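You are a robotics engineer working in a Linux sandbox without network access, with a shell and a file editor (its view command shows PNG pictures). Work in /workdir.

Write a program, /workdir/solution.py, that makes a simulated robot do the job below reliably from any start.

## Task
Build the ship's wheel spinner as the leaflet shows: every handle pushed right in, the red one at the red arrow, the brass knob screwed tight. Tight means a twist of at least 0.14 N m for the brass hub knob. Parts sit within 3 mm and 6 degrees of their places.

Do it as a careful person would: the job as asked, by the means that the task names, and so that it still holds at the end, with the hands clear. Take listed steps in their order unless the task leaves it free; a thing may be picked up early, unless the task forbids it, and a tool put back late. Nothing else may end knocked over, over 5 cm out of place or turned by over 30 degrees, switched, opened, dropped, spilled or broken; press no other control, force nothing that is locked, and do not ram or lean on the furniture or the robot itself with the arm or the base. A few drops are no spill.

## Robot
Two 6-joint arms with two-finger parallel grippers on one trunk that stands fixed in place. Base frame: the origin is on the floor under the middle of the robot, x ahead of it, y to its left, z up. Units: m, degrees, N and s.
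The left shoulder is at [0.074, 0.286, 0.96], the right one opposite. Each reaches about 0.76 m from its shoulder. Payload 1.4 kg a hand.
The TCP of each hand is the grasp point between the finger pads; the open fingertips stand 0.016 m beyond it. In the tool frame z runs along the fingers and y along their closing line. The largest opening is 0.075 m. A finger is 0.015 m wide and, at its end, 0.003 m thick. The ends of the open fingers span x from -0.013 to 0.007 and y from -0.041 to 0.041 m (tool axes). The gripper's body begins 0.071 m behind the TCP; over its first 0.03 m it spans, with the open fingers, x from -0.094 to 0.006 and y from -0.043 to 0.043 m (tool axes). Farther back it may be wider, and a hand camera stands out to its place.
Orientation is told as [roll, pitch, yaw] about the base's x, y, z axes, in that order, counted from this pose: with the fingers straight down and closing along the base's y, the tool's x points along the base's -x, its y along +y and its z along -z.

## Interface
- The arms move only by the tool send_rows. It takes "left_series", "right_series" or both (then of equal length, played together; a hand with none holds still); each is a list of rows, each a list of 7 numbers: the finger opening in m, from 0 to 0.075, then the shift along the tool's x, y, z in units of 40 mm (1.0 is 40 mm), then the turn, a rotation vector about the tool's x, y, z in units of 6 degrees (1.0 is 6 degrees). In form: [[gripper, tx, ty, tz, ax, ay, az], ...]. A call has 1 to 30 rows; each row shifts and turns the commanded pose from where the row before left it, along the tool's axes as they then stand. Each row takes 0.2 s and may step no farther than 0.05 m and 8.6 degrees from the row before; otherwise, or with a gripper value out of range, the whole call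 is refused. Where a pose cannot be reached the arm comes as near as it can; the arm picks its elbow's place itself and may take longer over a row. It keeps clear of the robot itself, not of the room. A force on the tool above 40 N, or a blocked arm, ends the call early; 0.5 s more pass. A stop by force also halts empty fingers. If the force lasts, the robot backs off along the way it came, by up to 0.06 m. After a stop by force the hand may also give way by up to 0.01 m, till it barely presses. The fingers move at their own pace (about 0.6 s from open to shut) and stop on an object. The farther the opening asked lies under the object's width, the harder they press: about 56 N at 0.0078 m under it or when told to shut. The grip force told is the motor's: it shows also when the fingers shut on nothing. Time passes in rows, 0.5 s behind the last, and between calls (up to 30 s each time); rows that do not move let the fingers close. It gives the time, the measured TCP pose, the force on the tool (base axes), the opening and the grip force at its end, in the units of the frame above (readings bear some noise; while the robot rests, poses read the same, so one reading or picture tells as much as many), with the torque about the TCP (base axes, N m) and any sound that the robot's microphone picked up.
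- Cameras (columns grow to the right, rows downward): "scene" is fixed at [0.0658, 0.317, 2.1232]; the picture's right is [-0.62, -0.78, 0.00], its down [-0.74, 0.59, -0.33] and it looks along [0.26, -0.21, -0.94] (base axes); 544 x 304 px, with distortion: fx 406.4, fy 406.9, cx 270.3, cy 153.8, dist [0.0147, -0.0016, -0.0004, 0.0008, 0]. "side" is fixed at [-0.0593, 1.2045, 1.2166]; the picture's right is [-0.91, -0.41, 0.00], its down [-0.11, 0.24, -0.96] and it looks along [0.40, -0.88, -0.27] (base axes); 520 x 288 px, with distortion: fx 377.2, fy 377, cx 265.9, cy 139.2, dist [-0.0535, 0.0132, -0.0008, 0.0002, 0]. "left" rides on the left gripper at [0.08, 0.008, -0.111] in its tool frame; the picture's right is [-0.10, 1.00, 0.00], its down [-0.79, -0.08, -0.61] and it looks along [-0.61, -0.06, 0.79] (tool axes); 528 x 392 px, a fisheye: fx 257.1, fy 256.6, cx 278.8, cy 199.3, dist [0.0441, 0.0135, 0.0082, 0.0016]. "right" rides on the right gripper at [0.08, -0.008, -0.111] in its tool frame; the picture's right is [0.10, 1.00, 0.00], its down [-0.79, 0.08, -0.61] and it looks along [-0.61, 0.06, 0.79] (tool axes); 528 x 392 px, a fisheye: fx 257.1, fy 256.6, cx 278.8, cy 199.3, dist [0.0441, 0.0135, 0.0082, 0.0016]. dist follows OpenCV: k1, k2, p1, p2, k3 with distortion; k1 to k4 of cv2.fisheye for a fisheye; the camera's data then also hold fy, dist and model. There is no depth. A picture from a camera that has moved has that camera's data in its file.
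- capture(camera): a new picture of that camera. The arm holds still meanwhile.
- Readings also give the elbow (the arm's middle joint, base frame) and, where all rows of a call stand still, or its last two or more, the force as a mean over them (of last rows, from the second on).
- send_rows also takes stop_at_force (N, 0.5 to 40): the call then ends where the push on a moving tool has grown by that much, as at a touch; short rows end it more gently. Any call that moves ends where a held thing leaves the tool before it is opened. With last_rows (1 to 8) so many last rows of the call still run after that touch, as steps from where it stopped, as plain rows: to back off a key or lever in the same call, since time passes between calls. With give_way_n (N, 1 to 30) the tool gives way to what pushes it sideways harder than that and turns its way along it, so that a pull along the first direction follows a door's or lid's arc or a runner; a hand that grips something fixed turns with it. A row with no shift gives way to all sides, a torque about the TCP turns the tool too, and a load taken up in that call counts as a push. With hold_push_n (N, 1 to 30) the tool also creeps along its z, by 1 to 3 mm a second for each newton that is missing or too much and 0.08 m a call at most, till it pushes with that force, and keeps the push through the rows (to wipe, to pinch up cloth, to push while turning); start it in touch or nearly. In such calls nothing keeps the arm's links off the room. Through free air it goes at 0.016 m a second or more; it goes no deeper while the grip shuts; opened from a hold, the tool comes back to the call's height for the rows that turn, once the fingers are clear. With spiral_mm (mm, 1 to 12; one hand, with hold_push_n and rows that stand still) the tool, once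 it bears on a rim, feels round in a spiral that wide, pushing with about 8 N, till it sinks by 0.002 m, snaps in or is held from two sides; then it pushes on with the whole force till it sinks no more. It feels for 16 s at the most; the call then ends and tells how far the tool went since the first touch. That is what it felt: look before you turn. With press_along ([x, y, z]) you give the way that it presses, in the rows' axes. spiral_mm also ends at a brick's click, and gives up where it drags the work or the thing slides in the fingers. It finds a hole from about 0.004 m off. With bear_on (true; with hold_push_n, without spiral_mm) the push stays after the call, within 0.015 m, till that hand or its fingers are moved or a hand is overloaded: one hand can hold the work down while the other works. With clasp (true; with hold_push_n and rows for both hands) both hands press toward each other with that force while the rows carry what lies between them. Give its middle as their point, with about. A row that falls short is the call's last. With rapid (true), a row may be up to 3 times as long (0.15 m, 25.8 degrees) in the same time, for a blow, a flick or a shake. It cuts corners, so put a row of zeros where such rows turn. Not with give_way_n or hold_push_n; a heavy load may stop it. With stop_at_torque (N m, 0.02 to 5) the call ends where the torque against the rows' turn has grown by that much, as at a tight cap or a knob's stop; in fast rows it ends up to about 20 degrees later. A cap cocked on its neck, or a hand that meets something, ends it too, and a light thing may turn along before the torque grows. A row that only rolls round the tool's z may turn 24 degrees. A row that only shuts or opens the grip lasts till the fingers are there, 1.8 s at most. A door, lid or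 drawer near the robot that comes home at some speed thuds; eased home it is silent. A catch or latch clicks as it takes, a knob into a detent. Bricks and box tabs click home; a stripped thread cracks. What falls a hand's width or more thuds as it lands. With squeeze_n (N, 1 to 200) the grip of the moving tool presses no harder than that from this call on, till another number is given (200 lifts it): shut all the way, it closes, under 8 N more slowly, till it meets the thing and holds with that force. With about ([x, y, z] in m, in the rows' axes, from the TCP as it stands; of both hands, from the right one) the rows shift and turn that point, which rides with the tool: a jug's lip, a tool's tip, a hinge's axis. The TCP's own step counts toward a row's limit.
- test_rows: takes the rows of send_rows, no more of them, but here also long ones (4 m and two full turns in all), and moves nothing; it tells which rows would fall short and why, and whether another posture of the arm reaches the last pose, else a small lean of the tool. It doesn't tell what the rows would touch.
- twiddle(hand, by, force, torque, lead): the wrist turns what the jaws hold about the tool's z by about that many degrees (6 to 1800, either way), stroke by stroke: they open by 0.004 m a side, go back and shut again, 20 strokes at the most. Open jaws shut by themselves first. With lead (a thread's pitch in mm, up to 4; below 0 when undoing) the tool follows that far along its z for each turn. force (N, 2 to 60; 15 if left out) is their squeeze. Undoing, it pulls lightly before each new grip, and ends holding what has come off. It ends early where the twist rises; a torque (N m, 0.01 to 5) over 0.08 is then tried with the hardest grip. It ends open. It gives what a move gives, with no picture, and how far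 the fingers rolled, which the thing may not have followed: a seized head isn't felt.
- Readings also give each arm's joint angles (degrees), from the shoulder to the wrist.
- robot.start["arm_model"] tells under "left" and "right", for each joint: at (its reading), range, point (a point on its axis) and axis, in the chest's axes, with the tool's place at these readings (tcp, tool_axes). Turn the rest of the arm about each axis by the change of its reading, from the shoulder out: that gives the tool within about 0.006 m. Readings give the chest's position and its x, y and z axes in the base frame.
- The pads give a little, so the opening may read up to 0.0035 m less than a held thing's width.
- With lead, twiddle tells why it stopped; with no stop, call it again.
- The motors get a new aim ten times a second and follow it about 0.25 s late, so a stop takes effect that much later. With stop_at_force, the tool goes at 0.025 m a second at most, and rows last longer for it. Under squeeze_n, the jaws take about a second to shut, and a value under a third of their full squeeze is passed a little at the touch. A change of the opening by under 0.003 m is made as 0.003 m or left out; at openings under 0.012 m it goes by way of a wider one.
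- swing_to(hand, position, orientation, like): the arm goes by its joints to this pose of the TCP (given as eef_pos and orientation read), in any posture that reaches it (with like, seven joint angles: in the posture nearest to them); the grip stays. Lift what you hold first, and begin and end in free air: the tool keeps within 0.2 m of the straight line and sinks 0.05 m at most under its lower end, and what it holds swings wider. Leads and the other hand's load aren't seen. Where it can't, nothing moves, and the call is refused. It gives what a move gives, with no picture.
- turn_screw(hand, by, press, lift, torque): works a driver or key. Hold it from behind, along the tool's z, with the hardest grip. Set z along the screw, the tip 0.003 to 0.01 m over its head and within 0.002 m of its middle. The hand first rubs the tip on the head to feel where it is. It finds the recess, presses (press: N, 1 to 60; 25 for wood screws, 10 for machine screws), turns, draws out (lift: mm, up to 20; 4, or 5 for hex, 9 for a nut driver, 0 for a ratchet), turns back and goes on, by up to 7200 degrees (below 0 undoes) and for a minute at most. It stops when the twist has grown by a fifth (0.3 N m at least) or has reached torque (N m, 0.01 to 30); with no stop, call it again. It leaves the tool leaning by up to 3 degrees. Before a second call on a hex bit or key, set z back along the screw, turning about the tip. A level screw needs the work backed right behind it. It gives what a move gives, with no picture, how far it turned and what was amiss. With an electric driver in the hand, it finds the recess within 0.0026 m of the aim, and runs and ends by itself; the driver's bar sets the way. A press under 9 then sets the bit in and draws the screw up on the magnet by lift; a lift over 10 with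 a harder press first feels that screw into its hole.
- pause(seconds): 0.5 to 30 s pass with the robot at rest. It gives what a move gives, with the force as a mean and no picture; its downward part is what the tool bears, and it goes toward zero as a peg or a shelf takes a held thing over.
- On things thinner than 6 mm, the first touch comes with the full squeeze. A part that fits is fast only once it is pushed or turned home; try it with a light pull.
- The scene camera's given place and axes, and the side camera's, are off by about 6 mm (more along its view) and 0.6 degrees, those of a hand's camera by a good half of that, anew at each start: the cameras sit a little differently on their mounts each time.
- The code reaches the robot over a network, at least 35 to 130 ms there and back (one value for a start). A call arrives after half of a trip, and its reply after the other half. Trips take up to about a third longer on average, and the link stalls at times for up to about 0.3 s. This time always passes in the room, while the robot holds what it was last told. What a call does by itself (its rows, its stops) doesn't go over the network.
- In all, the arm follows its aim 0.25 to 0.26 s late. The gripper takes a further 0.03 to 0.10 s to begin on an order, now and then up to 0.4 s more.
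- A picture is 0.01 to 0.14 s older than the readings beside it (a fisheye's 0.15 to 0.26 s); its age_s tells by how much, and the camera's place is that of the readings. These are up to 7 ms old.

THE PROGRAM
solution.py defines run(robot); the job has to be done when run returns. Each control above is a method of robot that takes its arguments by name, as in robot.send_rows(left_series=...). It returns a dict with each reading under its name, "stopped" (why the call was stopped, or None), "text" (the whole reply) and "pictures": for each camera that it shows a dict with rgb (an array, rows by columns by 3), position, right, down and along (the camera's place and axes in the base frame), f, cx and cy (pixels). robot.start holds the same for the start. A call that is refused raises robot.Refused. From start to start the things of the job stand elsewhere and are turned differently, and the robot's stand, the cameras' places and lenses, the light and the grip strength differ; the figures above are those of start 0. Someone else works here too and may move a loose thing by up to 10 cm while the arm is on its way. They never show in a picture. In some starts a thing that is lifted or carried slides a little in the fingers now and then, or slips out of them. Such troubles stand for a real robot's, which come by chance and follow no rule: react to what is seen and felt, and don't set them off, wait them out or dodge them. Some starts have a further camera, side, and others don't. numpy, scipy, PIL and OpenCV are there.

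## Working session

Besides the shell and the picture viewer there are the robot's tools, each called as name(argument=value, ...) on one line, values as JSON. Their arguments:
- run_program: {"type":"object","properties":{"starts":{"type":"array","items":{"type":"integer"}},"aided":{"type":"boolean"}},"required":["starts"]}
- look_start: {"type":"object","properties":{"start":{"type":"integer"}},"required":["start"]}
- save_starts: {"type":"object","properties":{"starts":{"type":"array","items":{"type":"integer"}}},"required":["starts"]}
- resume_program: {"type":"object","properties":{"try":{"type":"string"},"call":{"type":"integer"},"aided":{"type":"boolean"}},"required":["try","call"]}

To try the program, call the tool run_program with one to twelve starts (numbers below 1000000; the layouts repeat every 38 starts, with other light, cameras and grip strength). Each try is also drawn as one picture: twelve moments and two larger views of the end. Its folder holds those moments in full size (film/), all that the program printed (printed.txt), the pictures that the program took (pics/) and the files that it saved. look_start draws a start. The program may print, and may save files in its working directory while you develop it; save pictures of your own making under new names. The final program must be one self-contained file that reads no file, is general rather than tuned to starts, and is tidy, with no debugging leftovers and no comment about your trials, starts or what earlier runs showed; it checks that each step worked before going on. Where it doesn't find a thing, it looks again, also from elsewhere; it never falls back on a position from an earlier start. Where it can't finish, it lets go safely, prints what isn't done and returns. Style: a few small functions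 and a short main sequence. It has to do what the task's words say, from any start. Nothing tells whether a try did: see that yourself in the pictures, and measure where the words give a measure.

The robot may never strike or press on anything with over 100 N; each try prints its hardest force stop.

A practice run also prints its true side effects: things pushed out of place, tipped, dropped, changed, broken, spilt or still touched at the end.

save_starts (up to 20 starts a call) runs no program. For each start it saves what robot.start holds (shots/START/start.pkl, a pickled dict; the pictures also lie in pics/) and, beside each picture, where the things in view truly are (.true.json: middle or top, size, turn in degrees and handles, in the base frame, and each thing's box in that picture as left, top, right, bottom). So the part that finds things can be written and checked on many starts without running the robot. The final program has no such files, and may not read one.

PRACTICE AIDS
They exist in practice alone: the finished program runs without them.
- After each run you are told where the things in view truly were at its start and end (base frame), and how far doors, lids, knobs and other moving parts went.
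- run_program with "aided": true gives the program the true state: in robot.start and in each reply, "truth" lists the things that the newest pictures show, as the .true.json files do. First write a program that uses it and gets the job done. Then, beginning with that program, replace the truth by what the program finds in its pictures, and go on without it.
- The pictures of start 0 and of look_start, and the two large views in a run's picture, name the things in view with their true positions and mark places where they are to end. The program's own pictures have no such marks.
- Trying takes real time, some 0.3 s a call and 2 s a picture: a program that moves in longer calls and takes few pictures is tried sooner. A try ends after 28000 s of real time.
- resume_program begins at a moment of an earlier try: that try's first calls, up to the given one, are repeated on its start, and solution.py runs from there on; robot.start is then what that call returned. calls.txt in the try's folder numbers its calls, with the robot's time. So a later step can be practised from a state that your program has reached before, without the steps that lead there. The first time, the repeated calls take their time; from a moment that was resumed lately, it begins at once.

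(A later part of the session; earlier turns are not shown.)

```bash
cd /workdir && sed -n 1000,1518p solution.py
```

```text
    if board is not None:
        job.board = hand.level(view, board, BOARD_TOP)
    return board is not None


def landmarks(job, place):
    """The ways to level a hand near a place, the better one first."""
    by_board = ground(job, place) == BOARD_TOP or apart(place, job.base) > 0.25
    return (see_board, see_spinner) if by_board else (see_spinner, see_board)


def along_sight(camera, T, height):
    """Slides a pose along a camera's line of sight to a height."""
    ray = (T - camera)[:3, 3]
    return shift(*ray * (height - T[2, 3]) / ray[2]) @ T


def find_knob(job, hand, from_here=True):
    for view in views(hand, job.knob, from_here):
        if any(see(job, hand, view) for see in landmarks(job, job.knob)):
            T = sight(view, KNOB, job.knob, 0.15)
            if T is not None:
                job.knob = track(view, KNOB, along_sight(view.pose, T, ground(job, T)))[0]
                return job.knob
    raise Failed("the knob is not to be seen")


def knob_heading(job, hand, lean):
    """The heading at which the fingers have room beside the loose knob; after a failure, another one."""
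    def poses(aside):
        return [(hand, above(knob_grip(job.knob, hand.bearing(job.knob) + aside, lean), h)) for h in (0, 0.07)]

    def cost(aside):
        fingers = apply(poses(aside)[0][1], list(product((-0.02, -0.007, 0.006), (-0.029, 0.029), [0])))
        x, y, _ = np.vstack([apply(inv(job.board @ cradle), fingers) for cradle in CRADLES]).T
        room = min(*np.hypot(np.maximum(abs(x) - 0.02, 0), y) - 0.012, *np.hypot(*(fingers - job.base[:3, 3]).T[:2]) - 0.112)
        return 0.05 * abs(aside - (0, 40, -40)[job.failures % 3]) - 1500 * min(room, 0.008)

    return hand.bearing(job.knob) + easiest(range(-90, 91, 10), poses, cost)


def pick_knob(job, hand, lean):
    hand.opening = KNOB_OPENING
    for _ in range(3):
        heading = knob_heading(job, hand, lean)
        approach(hand, job.knob, lambda T: knob_grip(T, heading, lean), lambda _: find_knob(job, hand), (0.07, 0.03))
        if abs(knob_heading(job, hand, lean) - heading) < 15:
            break
    take(hand, knob_grip(job.knob, heading, lean), KNOB_WIDTH)
    held = inv(hand.pose) @ track(hand.look(), KNOB, job.knob)[0]
    hand.held = shift(y=-held[1, 3]) @ held


def free_spot(job):
    """A clear place for both hands. It lies between the handle board and the base, where the table is sure to be."""
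    footprints = np.vstack([apply(job.first_board, BOARD_SHAPE), apply(job.base, circle(0.112))])
    borders = ConvexHull(footprints[:, :2]).equations

    def room(spot):
        x, y, _ = abs(apply(inv(job.board), spot[:3, 3]))
        inside = -max(borders @ (*spot[:2, 3], 1))
        return min(apart(spot, job.base) - 0.112, np.hypot(max(x - 0.12, 0), max(y - 0.135, 0)), inside + 0.01, 0.05)

    def reach(spot):
        return max(apart(spot, shift(*hand.root)) for hand in (job.left, job.right))

    grid = product(np.arange(-0.115, 0, 0.005), np.arange(0, 0.3, 0.005))
    spots = [upright(job.first_board @ shift(x, y), TABLE) for x, y in grid]
    return max(spots, key=lambda spot: room(spot) - 0.05 * reach(spot))


def pass_knob(job):
    """The right hand sets the knob down where the left hand reaches it."""
    hand, spot = job.right, free_spot(job)
    lean = easiest(LEANS, lambda lean: [(hand, above(knob_grip(T, hand.bearing(T), lean), h))
                                        for T in (job.knob, spot) for h in (0, 0.07)], lambda lean: 0.1 * lean)
    pick_knob(job, hand, lean)
    spot = free_spot(job)

    def aim(height):
        T = knob_grip(spot, hand.bearing(spot), lean)
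        return shift(*(above(spot, height) - T @ hand.held)[:3, 3]) @ T

    hand.travel(aim(0.015), TABLE + 0.075)
    hand.push(-Z, 3, 10)
    job.knob = spot
    let_go(hand, KNOB_OPENING)
    park(hand)


def fetch_knob(job, lean):
    """Gets the knob into the left hand, with the right hand's help where it lies too far off."""
    def left_reaches():
        return job.left.ease(above(knob_grip(job.knob, job.left.bearing(job.knob), lean), 0.05)) > 0

    if job.fallen is not None:
        job.knob, job.fallen = upright(job.fallen, TABLE), None
    finder, other = (job.left, job.right) if job.knob[1, 3] > job.base[1, 3] - 0.16 else (job.right, job.left)
    park(other)
    find_knob(job, finder, False)
    if left_reaches():
        park(job.right)
    else:
        park(job.left)
        pass_knob(job)
    pick_knob(job, job.left, lean)


def see_held_knob(job):
    """Finds the base and the knob in the hand; returns the height of the knob's foot over the disc."""
    hand = job.left
    view = hand.look()
    if not see_spinner(job, hand, view.without(hand.pose @ hand.held, [KNOB_SHAPE])):
        raise Failed("the base is not to be seen under the knob")
    view.pose = hand.pose @ hand.mount
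    knob, share = track(view, KNOB, hand.pose @ hand.held, ON_AXIS)
    if share < 0.25:
        raise Failed("the knob is not to be seen in the hand")
    hand.held = inv(hand.pose) @ knob
    return knob[2, 3] - DISC_TOP


def start_knob(job, heading, lean):
    """Sets the held knob over the stud. Where it lands on the stud's top, that tells how far it is from the camera."""
    hand = job.left

    def aim(place):
        T = knob_grip(place, heading, lean)
        return shift(*(place - T @ hand.held)[:3, 3]) @ T

    for height in (0.025, 0.008):
        hand.travel(aim(on_axle(job, STUD_TOP + height)), CLEAR + 0.015)
        see_held_knob(job)
    for tries in range(24):
        place = on_axle(job, STUD_TOP + 0.004) @ shift(*0.0001 * tries * radial(137.5 * tries))
        for _ in range(12):
            hand.play(hand.line(aim(place)))
            if np.linalg.norm((hand.pose @ hand.held - place)[:3, 3] * (1, 1, 0.25)) < 0.0007:
                break
        hand.push(-Z, 5, 8)
        height = see_held_knob(job)
        if height < STUD_TOP - 0.0025:
            job.knob, job.started, hand.held = on_axle(job, ON_THREAD), True, None
            return
        on_top = along_sight(hand.pose @ hand.mount, hand.pose @ hand.held, DISC_TOP + min(STUD_TOP, height + 0.0005))
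        hand.held = inv(hand.pose) @ on_top
    raise Failed("the knob does not go onto the stud")


def see_knob_on_stud(job):
    """Finds the base and the knob on the stud; returns the height of the knob's foot over the disc."""
    view = find_spinner(job, job.left)
    knob, share = track(view, KNOB, on_axle(job, job.knob[2, 3] - DISC_TOP), ON_AXIS)
    if share < 0.25:
        job.started, job.fallen = False, job.base
        raise Failed("the knob is not on its stud")
    job.knob = knob
    return knob[2, 3] - DISC_TOP


def twist(job, degrees, torque):
    """Turns the gripped knob clockwise, drawing the base back to its home; tells whether the torque stopped it."""
    hand = job.left
    back = np.clip((job.home - job.base)[:2, 3], -0.005, 0.005) * degrees / 100
    hand.play([shift(*back * f) @ about(job.base, -degrees * f) @ hand.pose for f in np.linspace(0, 1, 21)[1:]],
              stop_at_torque=torque)
    return bool(hand.stopped) and "torque" in hand.stopped


def screw_knob(job, heading, lean, swing):
    """Runs the knob down stroke by stroke. It is tight once it stalls the wrist or takes the base along."""
    hand, down, job.home = job.left, False, job.base
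    for _ in range(80):
        if hand.opening > 0:
            if hand.miss(knob_grip(job.knob, heading, lean)) > 0.002:
                hand.move(knob_grip(job.knob, heading, lean), 0.002)
            hand.grip(0)
        facing = yaw(job.base)
        stalled = twist(job, 14, 0.3) if down else twist(job, 2 * swing, 0.2)
        hand.grip(KNOB_OPENING - 0.005)
        hand.move(knob_grip(job.knob, heading, lean), 0.004)
        height = see_knob_on_stud(job)
        resists = (stalled or wrap(facing - yaw(job.base)) > 4) and height < SCREWED_DOWN + 0.0015
        if resists and down:
            return
        down = resists or down and stalled
    raise Failed("the knob does not get tight")


def fit_knob(job):
    hand = job.left
    bearing = hand.bearing(job.base)
    lean, swing = easiest(
        product(LEANS, (30, 40, 50)),
        lambda way: [(hand, knob_grip(on_axle(job, h), bearing + a, way[0]))
                     for h in (0.045, 0.09) for a in (-way[1], way[1])],
        lambda way: 0.2 * way[0] - 0.1 * way[1])
    if job.started:
        hand.opening = KNOB_OPENING
        approach(hand, job.knob, lambda T: knob_grip(T, bearing + swing, lean),
                 lambda _: on_axle(job, see_knob_on_stud(job)), [0.04])
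    else:
        fetch_knob(job, lean)
        start_knob(job, bearing + swing, lean)
    screw_knob(job, bearing + swing, lean, swing)
    let_go(hand, KNOB_OPENING)


# ---------------------------------------------------------------- the handles

HANDLE_WIDTH, HANDLE_OPENING = 0.0165, 0.038
HOME = PEG_TIP - COLLAR         # how deep a peg goes
PUSH = 8                        # N
REVERSED = turn(Z, 180)
IN_CRADLE = [0.002, 0.001, 0, 0, 0, 2]
IN_HOLE = [0.004, 0.0005, 0.0002, 0, 1, 3]


def handle_grip(handle, lean):
    return held_pose(apply(handle, (-0.0025, 0, 0)), yaw(handle), lean) @ shift(z=-0.009)


def in_hole(wheel, depth):
    """The pose of a handle whose peg is so deep in the hole on the wheel's x axis."""
    return wheel @ shift(RIM_OUT + PEG_TIP - depth, 0, -WHEEL_THICK / 2) @ turn(Z, 180)


def find_arrow(job):
    """Takes the hole at the red arrow as the one to work on."""
    job.left.opening = OPEN
    for view in views(job.left, job.wheel, False):
        if see_spinner(job, job.left, view):
            marks = arrow_marks(view, job.wheel)
            if marks.max() > max(0.7, np.sort(marks)[-2] + 0.3):
                job.wheel = job.wheel @ turn(Z, 60 * np.argmax(marks))
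                return
    raise Failed("the red arrow is not to be seen")


def turn_wheel(job, axle, degrees):
    """Turns the gripped wheel clockwise, drawing the base back where it has been pushed away from its home."""
    drift = (axle - job.home)[:2, 3]
    back = -unit(drift) * np.clip(1.4 * (np.linalg.norm(drift) - 0.012), 0, 0.016)
    path = [shift(*back * f) @ about(axle, -degrees * f) for f in np.linspace(0, 1, int(abs(degrees) / 6) + 2)[1:]]
    job.left.play([T @ job.left.pose for T in path])
    job.wheel = path[-1] @ job.wheel


def present_hole(job):
    """The left hand turns the hole toward the right arm, and then keeps hold of the rim."""
    hand = job.left
    for _ in range(8):
        hold = job.right.bearing(job.base) + 30
        left_to_go = (yaw(job.wheel) - hold - 150 + 25) % 360 - 25
        angle = min(range(30, 360, 60), key=lambda a: abs(wrap(yaw(job.wheel) + a - hold - min(left_to_go, 48))))
        stroke = wrap(yaw(job.wheel) + angle - hold)
        lean = easiest(LEANS, lambda lean: [(hand, above(rim_grip(seat_of(job), hold + a, -1, lean), h))
                                            for a in (0, stroke) for h in (0, 0.045)], lambda lean: 0.1 * lean)

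        def see(_):
            find_spinner(job, hand)
            return upright(job.wheel, DISC_TOP + WHEEL_TOP)

        hand.opening = RIM_OPENING
        wheel = approach(hand, job.wheel, lambda T: rim_grip(T, angle, -1, lean), see, [0.045])
        take(hand, rim_grip(wheel, angle, -1, lean), RIM_WIDTH)
        turn_wheel(job, wheel, wrap(yaw(wheel) + angle - hold))
        if not see_spinner(job, hand, hand.look(), GRIPPED):
            raise Failed("the wheel is not to be seen in the hand")
        if abs(wrap(yaw(job.wheel) - hold - 150)) < 12:
            return
        let_go(hand, RIM_OPENING)
    raise Failed("the wheel does not turn")


def centred(held):
    """A handle's pose in the tool's axes, as the fingers line it up midway between them."""
    x, y = unit(held[:3, 0] * [1, 0, 1]), Y * np.sign(held[1, 1])
    return pose(held[:3, 3] * [1, 0, 1], np.column_stack([x, y, np.cross(x, y)]))


def stray_handle(job, colour, place, from_here=True):
    """The handle of a colour that lies about nearest to a place, or None."""
    for view in views(job.right, place, from_here):
        if any([see(job, job.right, view) for see in landmarks(job, place)[::-1]]):
            view, found = view.without(job.wheel, WHEEL_SHAPES, 3), []
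            for k in range(job.handles):
                view = view.without(in_hole(job.wheel @ turn(Z, -60 * (k + 1)), HOME), HANDLE_SHAPES, 4)
            for T in search(view, upright(place, BOARD_TOP + LYING), 0.17, HANDLE, 5):
                T = along_sight(view.pose, T, ground(job, T) + LYING)
                fits = [track(view, HANDLE, guess) for guess in (T, *(T @ shift(x) @ REVERSED for x in (-0.012, -0.024)))]
                T, share = max(fits, key=lambda fitted: fitted[1])
                if share > HANDLE.enough and handle_colour(view, T) == colour:
                    found.append(T)
            if found:
                return min(found, key=lambda T: apart(T, place))


def lay_down(job, cradle):
    """Lays the held handle into a cradle."""
    hand = job.right
    gaze(hand, job.board)
    for height in (0.05, 0.02, 0.001):
        see_board(job, hand, hand.look())
        hand.travel(above(job.board @ cradle, height) @ inv(hand.held), CLEAR, 0.002)
    let_go(hand, HANDLE_OPENING)


def lay_back(job, colour, empty):
    """Finds a handle that lies about and lays it into one of the empty cradles."""
    hand = job.right

    def see(*places, from_here=True):
        for place in places:
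            T = stray_handle(job, colour, place, from_here)
            if T is not None:
                return T
        raise Failed(f"no {colour} handle is to be seen")

    def cost(option):
        return 0.2 * abs(option[1] - 20) + 8 * (apart(handle @ option[0] @ shift(0.04), job.base) < RIM_OUT + 0.02)

    def grip_on(T):
        return above(handle_grip(T @ way, lean), 0.002)

    present_hole(job)
    stand_back(job.left)
    handle = see(in_hole(seat_of(job) @ turn(Z, hand.bearing(job.base) + 180), 0), job.board, from_here=False)
    way, lean, cradle = easiest(
        product((np.eye(4), REVERSED), (0, *LEANS), empty),
        lambda o: [(hand, above(handle_grip(T @ o[0], o[1]), h)) for T in (handle, job.board @ o[2]) for h in (0, 0.05)],
        cost)
    handle = approach(hand, handle, grip_on, see, (0.07, 0.035))
    take(hand, grip_on(handle), HANDLE_WIDTH)
    hand.held = centred(inv(hand.pose) @ handle)
    hand.move(above(hand.pose, 0.06), 0.01, 0.01)
    lay_down(job, cradle)


def in_cradle(view, T):
    """What a cradle at T holds: "red", "brown" or "none"; None if it is hidden or a handle lies awry in it."""
    colour, (_, share) = handle_colour(view, T), fit([Body(view, T, handle_model, IN_CRADLE)], (4, 3, 2, 2))[0]
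    return colour if colour == "none" or share > 0.3 else None


def find_handle(job, colour):
    """A cradle that holds a handle of a colour."""
    job.right.opening = HANDLE_OPENING
    for _ in range(3):
        empty = {}
        for view in views(job.right, job.board @ shift(-0.03), False):
            if see_board(job, job.right, view):
                seen = [in_cradle(view, job.board @ cradle) for cradle in CRADLES]
                if colour in seen:
                    return CRADLES[seen.index(colour)]
                empty.update({k: CRADLES[k] for k in range(6) if seen[k] == "none"})
        if empty:
            lay_back(job, colour, empty.values())
    raise Failed(f"no {colour} handle is to be had")


def handle_lean(job, handle):
    places = (handle, in_hole(seat_of(job) @ turn(Z, job.right.bearing(job.base) + 180), HOME + 0.01))
    return easiest(LEANS[2:], lambda lean: [(job.right, above(handle_grip(T, lean), h)) for T in places for h in (0, 0.05)]
                   + [(job.right, handle_grip(places[1], lean - 6))],
                   lambda lean: 0.3 * lean)


def pick_handle(job, colour, cradle):
    hand, lean = job.right, handle_lean(job, job.board @ cradle)

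    def see(_):
        for view in views(hand, job.board):
            if see_board(job, hand, view) and handle_colour(view, job.board @ cradle) == colour:
                return job.board @ cradle
        raise Failed("a handle has left its cradle")

    def grip_on(T):
        return handle_grip(T @ shift(0.0012 * min(job.failures, 2)), lean)

    handle = approach(hand, job.board @ cradle, grip_on, see, (0.06, 0.025))
    take(hand, grip_on(handle), HANDLE_WIDTH)
    hand.held = centred(inv(hand.pose) @ handle)
    hand.move(above(hand.pose, 0.025), 0.01, 0.008)


def see_held_handle(job, gripped):
    """Finds the hole and the handle in the hand; returns the peg's tip in the axes of the hole."""
    hand = job.right
    view = hand.look()
    handle, share = track(view, HELD_HANDLE, hand.pose @ gripped)
    if share > 0.35:
        hand.held = inv(hand.pose) @ handle
    if not see_spinner(job, hand, view.without(hand.pose @ hand.held, HANDLE_SHAPES, 1), FIXED):
        raise Failed("the base is not to be seen under the handle")
    tip = apply(inv(in_hole(job.wheel, 0)) @ hand.pose @ hand.held, (PEG_TIP, 0, 0)) - PEG_TIP * X
    return tip


def try_hole(job, gripped, aside):
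    """Aims the peg a little aside of the hole's middle and pushes; tells whether it went in."""
    hand = job.right
    for depth, within in ((-0.015, 0.003), (-0.003, 0.0008)):
        for _ in range(6):
            hand.move(in_hole(job.wheel, depth) @ shift(0, *aside) @ inv(hand.held), within, 0.01)
            if np.hypot(*(see_held_handle(job, gripped)[1:] - aside) * (1, 0.7)) < within:
                break
    for force in (PUSH, PUSH + 2):
        hand.push(in_hole(job.wheel, 0)[:3, 0], force, 12)
        depth, _, rise = see_held_handle(job, gripped)
        if depth < 0.0025 or rise < -0.012:
            return False
        if depth > HOME - 0.0025:
            break
    return depth > HOME - 0.005


def insert_handle(job):
    """The peg is aimed high, since it slides down under the push, and differently each time that it meets the rim."""
    hand, gripped = job.right, job.right.held
    hand.travel(above(in_hole(job.wheel, -0.04), 0.015) @ inv(gripped), TABLE + 0.075)
    see_held_handle(job, gripped)
    for aside in ((0, 2), (0, 2), (-1.2, 2.2), (1.2, 2.2), (0, 3.5), (0, 0)):
        try:
            if try_hole(job, gripped, np.array(aside) / 1000):
                job.started, hand.held = True, None
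                return
        finally:
            if hand.held is not None:
                hand.move(in_hole(job.wheel, -0.02) @ inv(hand.held), 0.005, 0.008)
        see_spinner(job, job.left, job.left.look(), GRIPPED)
        see_held_handle(job, gripped)
    raise Failed("a handle does not go into its hole")


def handle_depth(job, view):
    """How deep a handle is seen in the hole, or None."""
    handle, share = max((track(view, HANDLE, in_hole(job.wheel, depth), IN_HOLE) for depth in (HOME, HOME / 2)),
                        key=lambda found: found[1])
    depth = (inv(in_hole(job.wheel, 0)) @ handle)[0, 3]
    return depth if share > 0.35 else None


def push_again(job):
    """Takes hold of a handle that stands proud, and pushes harder than before."""
    hand, lean = job.right, handle_lean(job, in_hole(job.wheel, HOME))
    hand.opening = HANDLE_OPENING
    hand.travel(above(handle_grip(in_hole(job.wheel, HOME), lean), 0.045), CLEAR, 0.006)
    view = hand.look()
    depth = handle_depth(job, view) if see_spinner(job, hand, view, FIXED) else None
    if depth is not None:
        take(hand, handle_grip(in_hole(job.wheel, depth), lean), HANDLE_WIDTH)
        hand.push(in_hole(job.wheel, 0)[:3, 0], PUSH + 4 * job.failures, 10)


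def check_handle(job):
    """Looks from above whether the handle is right in."""
    job.left.opening = OPEN
    for view in views(job.left, job.wheel, False):
        depth = handle_depth(job, view) if see_spinner(job, job.left, view) else None
        if depth is not None and depth < HOME - 0.0002 - 0.0004 * min(job.failures, 3):
            raise Failed("a handle is not right in")
        if depth is not None:
            return
    job.started = False
    raise Failed("a handle is not in its hole")


def fit_handle(job):
    if job.started:
        present_hole(job)
        push_again(job)
    else:
        colour = "brown" if job.handles else "red"
        cradle = find_handle(job, colour)
        present_hole(job)
        pick_handle(job, colour, cradle)
        try:
            insert_handle(job)
        finally:
            if job.right.held is not None:
                lay_down(job, cradle)
    let_go(job.right, HANDLE_OPENING)
    gaze(job.right, job.board @ shift(-0.03))
    let_go(job.left, RIM_OPENING)
    check_handle(job)
    job.wheel, job.handles = job.wheel @ turn(Z, 60), job.handles + 1


# ---------------------------------------------------------------- the job

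def attempt(job, step):
    """Does a step; where it fails, the hands let go and stand back, and it is tried again."""
    job.fallen, job.started, job.failures = None, False, 0
    while True:
        try:
            return step(job)
        except Failed as why:
            if isinstance(why, Slipped):
                job.fallen = why.place
            stand_back(job.right)
            stand_back(job.left)
            job.failures += 1
            if job.failures == 6:
                raise
            print(f"Trying again, because {why}.")


def run(robot):
    job = Job(robot)
    steps = [survey, mount_wheel, fit_knob, find_arrow] + [fit_handle] * 6
    try:
        while steps:
            attempt(job, steps[0])
            del steps[0]
    except Failed as why:
        print(f"Giving up, because {why}. Not done:", ", ".join(step.__name__.replace("_", " ") for step in steps))
    stand_back(job.right)
    stand_back(job.left)
```

run_program(starts=[293,294,295,296,297,298,299,300,301,302,303,304])

```text
start 293: the program ran to its end; ended at 1058 s after 694 calls; force stops 0; side effects: none; picture: runs/063_start293/film.png
truly, at the start (base frame, m): numbered spinner base middle [0.521, 0.112, 0.797], turned -88.0 degrees; ship wheel middle [0.467, 0.367, 0.78], turned -113.0 degrees; wheel handle middle [0.427, -0.128, 0.788], turned 174.0 degrees; wheel handle middle [0.432, -0.253, 0.788], turned 174.0 degrees; wheel handle middle [0.485, -0.126, 0.788], turned 174.0 degrees; red wheel handle middle [0.49, -0.251, 0.788], turned 174.0 degrees; wheel handle middle [0.543, -0.124, 0.788], turned 174.0 degrees; wheel handle middle [0.548, -0.249, 0.788], turned 174.0 degrees; brass hub knob middle [0.619, -0.154, 0.781], turned -111.0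 degrees; side plate middle [0.48, -0.64, 0.77], turned -90.0 degrees; handle board middle [0.509, -0.188, 0.773], turned -88.0 degrees
truly, at the end (base frame, m): numbered spinner base middle [0.523, 0.12, 0.797], turned -88.0 degrees; ship wheel middle [0.523, 0.12, 0.811], turned -81.0 degrees; wheel handle middle [0.601, 0.184, 0.81], turned -63.0 degrees; wheel handle middle [0.428, 0.156, 0.81], turned 57.0 degrees; wheel handle middle [0.618, 0.084, 0.81], turned -122.0 degrees; red wheel handle middle [0.539, 0.02, 0.81], turned 178.0 degrees; wheel handle middle [0.507, 0.22, 0.81], turned -3.0 degrees; wheel handle middle [0.444, 0.056, 0.81], turned 117.0 degrees; brass hub knob middle [0.523, 0.12, 0.836], turned -20.0 degrees; wheel board middle [0.501, 0.404, 0.771], turned -86.0 degrees; handle board middle [0.508, -0.188, 0.773], turned -88.0 degrees; side plate middle [0.48, -0.64, 0.77], turned -90.0 degrees; striped menu card middle [0.727, -0.354, 0.799], turned -121.0 degrees

start 294: the program ran to its end; ended at 943 s after 621 calls; force stops 0; side effects: none; picture: runs/063_start294/film.png
truly, at the start (base frame, m): numbered spinner base middle [0.467, 0.137, 0.797], turned 107.0 degrees; ship wheel middle [0.46, 0.463, 0.78], turned 60.0 degrees; wheel handle middle [0.381, -0.115, 0.788], turned 167.0 degrees; wheel handle middle [0.371, -0.24, 0.788], turned 167.0 degrees; wheel handle middle [0.439, -0.12, 0.788], turned 167.0 degrees; red wheel handle middle [0.429, -0.244, 0.788], turned 167.0 degrees; wheel handle middle [0.497, -0.125, 0.788], turned 167.0 degrees; wheel handle middle [0.486, -0.249, 0.788], turned 167.0 degrees; brass hub knob middle [0.546, -0.162, 0.781], turned -95.0 degrees; side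 plate middle [0.43, -0.59, 0.77], turned -90.0 degrees; handle board middle [0.456, -0.185, 0.773], turned -95.0 degrees; spinner leaflet middle [0.72, 0.13, 0.893], turned -90.0 degrees; wheel board middle [0.46, 0.463, 0.771], turned -90.0 degrees
truly, at the end (base frame, m): numbered spinner base middle [0.474, 0.153, 0.797], turned 103.0 degrees; ship wheel middle [0.475, 0.153, 0.811], turned -71.0 degrees; wheel handle middle [0.541, 0.229, 0.81], turned -54.0 degrees; wheel handle middle [0.375, 0.173, 0.81], turned 65.0 degrees; wheel handle middle [0.574, 0.133, 0.81], turned -113.0 degrees; red wheel handle middle [0.507, 0.057, 0.81], turned 29.0 degrees; wheel handle middle [0.443, 0.249, 0.81], turned -151.0 degrees; wheel handle middle [0.408, 0.076, 0.81], turned 127.0 degrees; brass hub knob middle [0.474, 0.153, 0.836], turned -29.0 degrees; handle board middle [0.455, -0.185, 0.773], turned -95.0 degrees; wheel board middle [0.46, 0.463, 0.771], turned -90.0 degrees; side plate middle [0.43, -0.59, 0.77], turned -90.0 degrees; striped menu card middle [0.677, -0.304, 0.799], turned -121.0 degrees; wrapped lifebuoy biscuit middle [0.694, -0.437, 0.831], turned -119.0 degrees; wrapped lifebuoy biscuit middle [0.695, -0.436, 0.813], turned -122.0 degrees; wrapped sailboat biscuit middle [0.695, -0.437, 0.795], turned -123.0 degrees
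Trying again, because a part slipped out of the fingers.

start 295: the program ran to its end; ended at 1088 s after 729 calls; force stops 0; side effects: none; picture: runs/063_start295/film.png
truly, at the start (base frame, m): numbered spinner base middle [0.428, 0.126, 0.797], turned 2.0 degrees; ship wheel middle [0.394, 0.465, 0.78], turned -127.0 degrees; wheel handle middle [0.364, -0.137, 0.788], turned 174.0 degrees; wheel handle middle [0.368, -0.262, 0.788], turned 174.0 degrees; wheel handle middle [0.422, -0.135, 0.788], turned 174.0 degrees; red wheel handle middle [0.426, -0.26, 0.788], turned 174.0 degrees; wheel handle middle [0.48, -0.133, 0.788], turned 174.0 degrees; wheel handle middle [0.483, -0.258, 0.788], turned 174.0 degrees; brass hub knob middle [0.533, -0.165, 0.781], turned -88.0 degrees; side plate middle [0.43, -0.59, 0.77], turned -90.0 degrees; handle board middle [0.446, -0.198, 0.773], turned -88.0 degrees
truly, at the end (base frame, m): numbered spinner base middle [0.43, 0.14, 0.797], turned -9.0 degrees; ship wheel middle [0.43, 0.141, 0.811], turned -71.0 degrees; wheel handle middle [0.496, 0.218, 0.81], turned -52.0 degrees; wheel handle middle [0.331, 0.16, 0.81], turned 66.0 degrees; wheel handle middle [0.53, 0.121, 0.81], turned -113.0 degrees; red wheel handle middle [0.464, 0.045, 0.81], turned -172.0 degrees; wheel handle middle [0.397, 0.236, 0.81], turned 7.0 degrees; wheel handle middle [0.363, 0.065, 0.81], turned 126.0 degrees; brass hub knob middle [0.43, 0.14, 0.836], turned -102.0 degrees; handle board middle [0.444, -0.198, 0.773], turned -88.0 degrees; wheel board middle [0.447, 0.471, 0.771], turned -91.0 degrees; side plate middle [0.43, -0.59, 0.77], turned -90.0 degrees; striped menu card middle [0.677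, -0.304, 0.799], turned -121.0 degrees; wrapped lifebuoy biscuit middle [0.694, -0.437, 0.831], turned -119.0 degrees; wrapped lifebuoy biscuit middle [0.695, -0.436, 0.813], turned -122.0 degrees; wrapped sailboat biscuit middle [0.695, -0.437, 0.795], turned -123.0 degrees

start 296: the program ran to its end; ended at 1222 s after 994 calls; force stops 0; side effects: none; picture: runs/063_start296/film.png
truly, at the start (base frame, m): numbered spinner base middle [0.467, 0.125, 0.797], turned -102.0 degrees; ship wheel middle [0.405, 0.495, 0.78], turned 45.0 degrees; wheel handle middle [0.381, -0.125, 0.788], turned 173.0 degrees; wheel handle middle [0.383, -0.25, 0.788], turned 173.0 degrees; wheel handle middle [0.439, -0.124, 0.788], turned 173.0 degrees; red wheel handle middle [0.441, -0.249, 0.788], turned 173.0 degrees; wheel handle middle [0.497, -0.123, 0.788], turned 173.0 degrees; wheel handle middle [0.499, -0.248, 0.788], turned 173.0 degrees; brass hub knob middle [0.549, -0.155, 0.781], turned -89.0 degrees; handle board middle [0.462, -0.187, 0.773], turned -89.0 degrees; striped menu card middle [0.677, -0.304, 0.799], turned -121.0 degrees; side plate middle [0.43, -0.59, 0.77], turned -90.0 degrees
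truly, at the end (base frame, m): 
Trying again, because a part slipped out of the fingers.
Trying again, because the knob does not go onto the stud.
Trying again, because the knob is not to be seen in the hand.
Trying again, because the knob does not go onto the stud.
Trying again, because the knob does not go onto the stud.
Giving up, because the knob does not go onto the stud. Not done: fit knob, find arrow, fit handle, fit handle, fit handle, fit handle, fit handle, fit handle

start 297: the program ran to its end; ended at 936 s after 610 calls; force stops 0; side effects: none; picture: runs/063_start297/film.png
truly, at the start (base frame, m): numbered spinner base middle [0.447, 0.14, 0.797], turned -78.0 degrees; ship wheel middle [0.44, 0.444, 0.78], turned 60.0 degrees; wheel handle middle [0.364, -0.128, 0.788], turned 171.0 degrees; wheel handle middle [0.363, -0.253, 0.788], turned 171.0 degrees; wheel handle middle [0.422, -0.129, 0.788], turned 171.0 degrees; red wheel handle middle [0.421, -0.254, 0.788], turned 171.0 degrees; wheel handle middle [0.48, -0.129, 0.788], turned 171.0 degrees; wheel handle middle [0.479, -0.254, 0.788], turned 171.0 degrees; brass hub knob middle [0.532, -0.163, 0.781], turned -91.0 degrees; side plate middle [0.43, -0.59, 0.77], turned -90.0 degrees; handle board middle [0.443, -0.192, 0.773], turned -91.0 degrees
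truly, at the end (base frame, m): numbered spinner base middle [0.454, 0.157, 0.797], turned -90.0 degrees; ship wheel middle [0.454, 0.157, 0.811], turned -69.0 degrees; wheel handle middle [0.517, 0.236, 0.81], turned -50.0 degrees; wheel handle middle [0.354, 0.172, 0.81], turned 69.0 degrees; wheel handle middle [0.555, 0.141, 0.81], turned -112.0 degrees; red wheel handle middle [0.491, 0.062, 0.81], turned -170.0 degrees; wheel handle middle [0.418, 0.251, 0.81], turned 9.0 degrees; wheel handle middle [0.391, 0.078, 0.81], turned 129.0 degrees; brass hub knob middle [0.454, 0.157, 0.836], turned -1.0 degrees; handle board middle [0.442, -0.192, 0.773], turned -91.0 degrees; wheel board middle [0.44, 0.444, 0.771], turned -90.0 degrees; side plate middle [0.43, -0.59, 0.77], turned -90.0 degrees; striped menu card middle [0.677, -0.304, 0.799], turned -121.0 degrees; wrapped lifebuoy biscuit middle [0.694, -0.437, 0.831], turned -119.0 degrees; spinner leaflet middle [0.72, 0.13, 0.893], turned -90.0 degrees

start 298: the program ran to its end; ended at 951 s after 631 calls; force stops 0; side effects: none; picture: runs/063_start298/film.png
truly, at the start (base frame, m): numbered spinner base middle [0.478, 0.166, 0.797], turned 99.0 degrees; ship wheel middle [0.398, 0.533, 0.78], turned -39.0 degrees; wheel handle middle [0.382, -0.102, 0.788], turned 172.0 degrees; wheel handle middle [0.382, -0.227, 0.788], turned 172.0 degrees; wheel handle middle [0.44, -0.102, 0.788], turned 172.0 degrees; red wheel handle middle [0.44, -0.227, 0.788], turned 172.0 degrees; wheel handle middle [0.498, -0.102, 0.788], turned 172.0 degrees; wheel handle middle [0.498, -0.227, 0.788], turned 172.0 degrees; brass hub knob middle [0.579, -0.128, 0.781], turned 87.0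 degrees; side plate middle [0.43, -0.59, 0.77], turned -90.0 degrees; handle board middle [0.462, -0.165, 0.773], turned -90.0 degrees
truly, at the end (base frame, m): numbered spinner base middle [0.484, 0.178, 0.797], turned 89.0 degrees; ship wheel middle [0.484, 0.178, 0.811], turned -74.0 degrees; wheel handle middle [0.554, 0.251, 0.81], turned -57.0 degrees; wheel handle middle [0.386, 0.202, 0.81], turned 64.0 degrees; wheel handle middle [0.583, 0.155, 0.81], turned -115.0 degrees; red wheel handle middle [0.512, 0.081, 0.81], turned -176.0 degrees; wheel handle middle [0.455, 0.275, 0.81], turned 5.0 degrees; wheel handle middle [0.414, 0.105, 0.81], turned 124.0 degrees; brass hub knob middle [0.484, 0.178, 0.836], turned 134.0 degrees; handle board middle [0.461, -0.165, 0.773], turned -90.0 degrees; wheel board middle [0.462, 0.465, 0.771], turned -90.0 degrees; side plate middle [0.43, -0.59, 0.77], turned -90.0 degrees; striped menu card middle [0.677, -0.304, 0.799], turned -121.0 degrees; wrapped lifebuoy biscuit middle [0.694, -0.437, 0.831], turned -119.0 degrees; wrapped lifebuoy biscuit middle [0.695, -0.436, 0.813], turned -122.0 degrees; wrapped sailboat biscuit middle [0.695, -0.437, 0.795], turned -123.0 degrees
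Trying again, because a part slipped out of the fingers.

start 299: the program ran to its end; ended at 1016 s after 649 calls; force stops 0; side effects: none; picture: runs/063_start299/film.png
truly, at the start (base frame, m): numbered spinner base middle [0.507, 0.186, 0.797], turned 79.0 degrees; ship wheel middle [0.465, 0.521, 0.78], turned -90.0 degrees; wheel handle middle [0.426, -0.059, 0.788], turned 174.0 degrees; wheel handle middle [0.431, -0.184, 0.788], turned 174.0 degrees; wheel handle middle [0.484, -0.056, 0.788], turned 174.0 degrees; red wheel handle middle [0.489, -0.181, 0.788], turned 174.0 degrees; wheel handle middle [0.542, -0.054, 0.788], turned 174.0 degrees; wheel handle middle [0.547, -0.179, 0.788], turned 174.0 degrees; brass hub knob middle [0.595, -0.085, 0.781], turned -88.0 degrees; handle board middle [0.508, -0.119, 0.773], turned -88.0 degrees
truly, at the end (base frame, m): numbered spinner base middle [0.517, 0.196, 0.797], turned 77.0 degrees; ship wheel middle [0.517, 0.196, 0.811], turned -73.0 degrees; wheel handle middle [0.587, 0.269, 0.81], turned 147.0 degrees; wheel handle middle [0.418, 0.22, 0.81], turned 65.0 degrees; wheel handle middle [0.615, 0.173, 0.81], turned 88.0 degrees; red wheel handle middle [0.546, 0.1, 0.81], turned -175.0 degrees; wheel handle middle [0.487, 0.293, 0.81], turned 6.0 degrees; wheel handle middle [0.447, 0.123, 0.81], turned 116.0 degrees; brass hub knob middle [0.517, 0.196, 0.836], turned 2.0 degrees; handle board middle [0.508, -0.119, 0.773], turned -88.0 degrees; wheel board middle [0.5, 0.516, 0.771], turned -85.0 degrees; side plate middle [0.48, -0.54, 0.77], turned -90.0 degrees; striped menu card middle [0.727, -0.254, 0.799], turned -121.0 degrees

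start 300: the program ran to its end; ended at 1028 s after 676 calls; force stops 0; side effects: none; picture: runs/063_start300/film.png
truly, at the start (base frame, m): numbered spinner base middle [0.519, 0.057, 0.797], turned -99.0 degrees; ship wheel middle [0.444, 0.421, 0.78], turned -63.0 degrees; wheel handle middle [0.417, -0.179, 0.788], turned 178.0 degrees; wheel handle middle [0.431, -0.304, 0.788], turned 178.0 degrees; wheel handle middle [0.475, -0.173, 0.788], turned 178.0 degrees; red wheel handle middle [0.489, -0.298, 0.788], turned 178.0 degrees; wheel handle middle [0.533, -0.167, 0.788], turned 178.0 degrees; wheel handle middle [0.546, -0.291, 0.788], turned 178.0 degrees; brass hub knob middle [0.588, -0.194, 0.781], turned -84.0 degrees; handle board middle [0.504, -0.234, 0.773], turned -84.0 degrees
truly, at the end (base frame, m): numbered spinner base middle [0.524, 0.062, 0.797], turned -99.0 degrees; ship wheel middle [0.523, 0.062, 0.811], turned -82.0 degrees; wheel handle middle [0.603, 0.125, 0.81], turned -64.0 degrees; wheel handle middle [0.429, 0.1, 0.81], turned 57.0 degrees; wheel handle middle [0.617, 0.023, 0.81], turned 78.0 degrees; red wheel handle middle [0.537, -0.039, 0.81], turned 175.0 degrees; wheel handle middle [0.509, 0.162, 0.81], turned -3.0 degrees; wheel handle middle [0.444, 0.0, 0.81], turned 116.0 degrees; brass hub knob middle [0.524, 0.062, 0.836], turned -3.0 degrees; wheel board middle [0.487, 0.394, 0.771], turned -91.0 degrees; handle board middle [0.503, -0.234, 0.773], turned -84.0 degrees; side plate middle [0.48, -0.64, 0.77], turned -90.0 degrees; striped menu card middle [0.727, -0.354, 0.799], turned -121.0 degrees

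start 301: the program ran to its end; ended at 1032 s after 658 calls; force stops 0; side effects: none; picture: runs/063_start301/film.png
truly, at the start (base frame, m): numbered spinner base middle [0.518, 0.183, 0.797], turned -96.0 degrees; ship wheel middle [0.494, 0.539, 0.78], turned 60.0 degrees; wheel handle middle [0.427, -0.062, 0.788], turned 172.0 degrees; wheel handle middle [0.427, -0.187, 0.788], turned 172.0 degrees; wheel handle middle [0.485, -0.062, 0.788], turned 172.0 degrees; red wheel handle middle [0.485, -0.187, 0.788], turned 172.0 degrees; wheel handle middle [0.543, -0.062, 0.788], turned 172.0 degrees; wheel handle middle [0.543, -0.187, 0.788], turned 172.0 degrees; brass hub knob middle [0.595, -0.096, 0.781], turned -90.0 degrees; handle board middle [0.507, -0.126, 0.773], turned -90.0 degrees
truly, at the end (base frame, m): numbered spinner base middle [0.523, 0.195, 0.797], turned -102.0 degrees; ship wheel middle [0.523, 0.196, 0.811], turned -76.0 degrees; wheel handle middle [0.595, 0.267, 0.81], turned -57.0 degrees; wheel handle middle [0.425, 0.222, 0.81], turned 64.0 degrees; wheel handle middle [0.62, 0.169, 0.81], turned -116.0 degrees; red wheel handle middle [0.549, 0.097, 0.81], turned -177.0 degrees; wheel handle middle [0.497, 0.293, 0.81], turned 4.0 degrees; wheel handle middle [0.45, 0.125, 0.81], turned 121.0 degrees; brass hub knob middle [0.523, 0.195, 0.836], turned -4.0 degrees; handle board middle [0.506, -0.126, 0.773], turned -90.0 degrees; side plate middle [0.48, -0.54, 0.77], turned -90.0 degrees; wheel board middle [0.494, 0.539, 0.771], turned -90.0 degrees; striped menu card middle [0.727, -0.254, 0.799], turned -121.0 degrees; wrapped lifebuoy biscuit middle [0.744, -0.387, 0.831], turned -119.0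 degrees

start 302: the program ran to its end; ended at 1019 s after 712 calls; force stops 0; side effects: none; picture: runs/063_start302/film.png
truly, at the start (base frame, m): numbered spinner base middle [0.491, 0.129, 0.797], turned 86.0 degrees; ship wheel middle [0.499, 0.42, 0.78], turned 54.0 degrees; wheel handle middle [0.426, -0.109, 0.788], turned 172.0 degrees; wheel handle middle [0.425, -0.234, 0.788], turned 172.0 degrees; wheel handle middle [0.484, -0.109, 0.788], turned 172.0 degrees; red wheel handle middle [0.483, -0.234, 0.788], turned 172.0 degrees; wheel handle middle [0.542, -0.109, 0.788], turned 172.0 degrees; wheel handle middle [0.541, -0.234, 0.788], turned 172.0 degrees; brass hub knob middle [0.594, -0.142, 0.781], turned -90.0 degrees; side plate middle [0.48, -0.64, 0.77], turned -90.0 degrees; wheel board middle [0.499, 0.42, 0.771], turned -96.0 degrees; handle board middle [0.506, -0.172, 0.773], turned -90.0 degrees
truly, at the end (base frame, m): numbered spinner base middle [0.499, 0.135, 0.797], turned 85.0 degrees; ship wheel middle [0.498, 0.135, 0.811], turned -77.0 degrees; wheel handle middle [0.573, 0.203, 0.81], turned 143.0 degrees; wheel handle middle [0.402, 0.164, 0.81], turned 61.0 degrees; wheel handle middle [0.595, 0.105, 0.81], turned -118.0 degrees; red wheel handle middle [0.521, 0.036, 0.81], turned -179.0 degrees; wheel handle middle [0.477, 0.234, 0.81], turned -135.0 degrees; wheel handle middle [0.425, 0.066, 0.81], turned 121.0 degrees; brass hub knob middle [0.499, 0.135, 0.836], turned 3.0 degrees; wheel board middle [0.499, 0.42, 0.771], turned -96.0 degrees; handle board middle [0.505, -0.172, 0.773], turned -90.0 degrees; side plate middle [0.48, -0.64, 0.77], turned -90.0 degrees; striped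 menu card middle [0.727, -0.354, 0.799], turned -121.0 degrees

start 303: the program ran to its end; ended at 981 s after 644 calls; force stops 0; side effects: none; picture: runs/063_start303/film.png
truly, at the start (base frame, m): numbered spinner base middle [0.457, 0.101, 0.797], turned -90.0 degrees; ship wheel middle [0.445, 0.439, 0.78], turned 57.0 degrees; wheel handle middle [0.38, -0.135, 0.788], turned 166.0 degrees; wheel handle middle [0.367, -0.26, 0.788], turned 166.0 degrees; wheel handle middle [0.438, -0.142, 0.788], turned 166.0 degrees; red wheel handle middle [0.425, -0.266, 0.788], turned 166.0 degrees; wheel handle middle [0.495, -0.148, 0.788], turned 166.0 degrees; wheel handle middle [0.482, -0.272, 0.788], turned 166.0 degrees; brass hub knob middle [0.546, -0.196, 0.781], turned -60.0 degrees; handle board middle [0.453, -0.207, 0.773], turned -96.0 degrees; striped menu card middle [0.677, -0.354, 0.799], turned -121.0 degrees
truly, at the end (base frame, m): numbered spinner base middle [0.459, 0.119, 0.797], turned -97.0 degrees; ship wheel middle [0.46, 0.119, 0.811], turned -74.0 degrees; wheel handle middle [0.53, 0.192, 0.81], turned -55.0 degrees; wheel handle middle [0.361, 0.144, 0.81], turned 63.0 degrees; wheel handle middle [0.558, 0.095, 0.81], turned -115.0 degrees; red wheel handle middle [0.489, 0.022, 0.81], turned -175.0 degrees; wheel handle middle [0.432, 0.217, 0.81], turned 3.0 degrees; wheel handle middle [0.39, 0.046, 0.81], turned 124.0 degrees; brass hub knob middle [0.459, 0.119, 0.836], turned 33.0 degrees; handle board middle [0.452, -0.207, 0.773], turned -96.0 degrees; wheel board middle [0.445, 0.439, 0.771], turned -93.0 degrees; striped menu card middle [0.677, -0.354, 0.799], turned -121.0 degrees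; side plate middle [0.43, -0.64, 0.77], turned -90.0 degrees; striped menu card middle [0.694, 0.456, 0.802], turned -55.0 degrees; wrapped lifebuoy biscuit middle [0.694, -0.487, 0.831], turned -119.0 degrees; wrapped lifebuoy biscuit middle [0.695, -0.486, 0.813], turned -122.0 degrees

start 304: the program ran to its end; ended at 933 s after 613 calls; force stops 0; side effects: none; picture: runs/063_start304/film.png
truly, at the start (base frame, m): numbered spinner base middle [0.515, 0.097, 0.797], turned -84.0 degrees; ship wheel middle [0.475, 0.397, 0.78], turned -86.0 degrees; wheel handle middle [0.432, -0.152, 0.788], turned 172.0 degrees; wheel handle middle [0.432, -0.277, 0.788], turned 172.0 degrees; wheel handle middle [0.49, -0.152, 0.788], turned 172.0 degrees; red wheel handle middle [0.49, -0.277, 0.788], turned 172.0 degrees; wheel handle middle [0.548, -0.152, 0.788], turned 172.0 degrees; wheel handle middle [0.548, -0.277, 0.788], turned 172.0 degrees; brass hub knob middle [0.625, -0.181, 0.781], turned -116.0 degrees; handle board middle [0.512, -0.215, 0.773], turned -90.0 degrees; wheel board middle [0.499, 0.446, 0.771], turned -89.0 degrees
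truly, at the end (base frame, m): numbered spinner base middle [0.521, 0.104, 0.797], turned -84.0 degrees; ship wheel middle [0.521, 0.104, 0.811], turned -83.0 degrees; wheel handle middle [0.603, 0.164, 0.81], turned -68.0 degrees; wheel handle middle [0.428, 0.143, 0.81], turned 57.0 degrees; wheel handle middle [0.615, 0.064, 0.81], turned -125.0 degrees; red wheel handle middle [0.534, 0.003, 0.81], turned 175.0 degrees; wheel handle middle [0.509, 0.204, 0.81], turned -157.0 degrees; wheel handle middle [0.44, 0.043, 0.81], turned 114.0 degrees; brass hub knob middle [0.521, 0.104, 0.836], turned -25.0 degrees; handle board middle [0.511, -0.215, 0.773], turned -90.0 degrees; wheel board middle [0.499, 0.446, 0.771], turned -89.0 degrees; side plate middle [0.48, -0.64, 0.77], turned -90.0 degrees; striped menu card middle [0.727, -0.354, 0.799], turned -121.0 degrees
```

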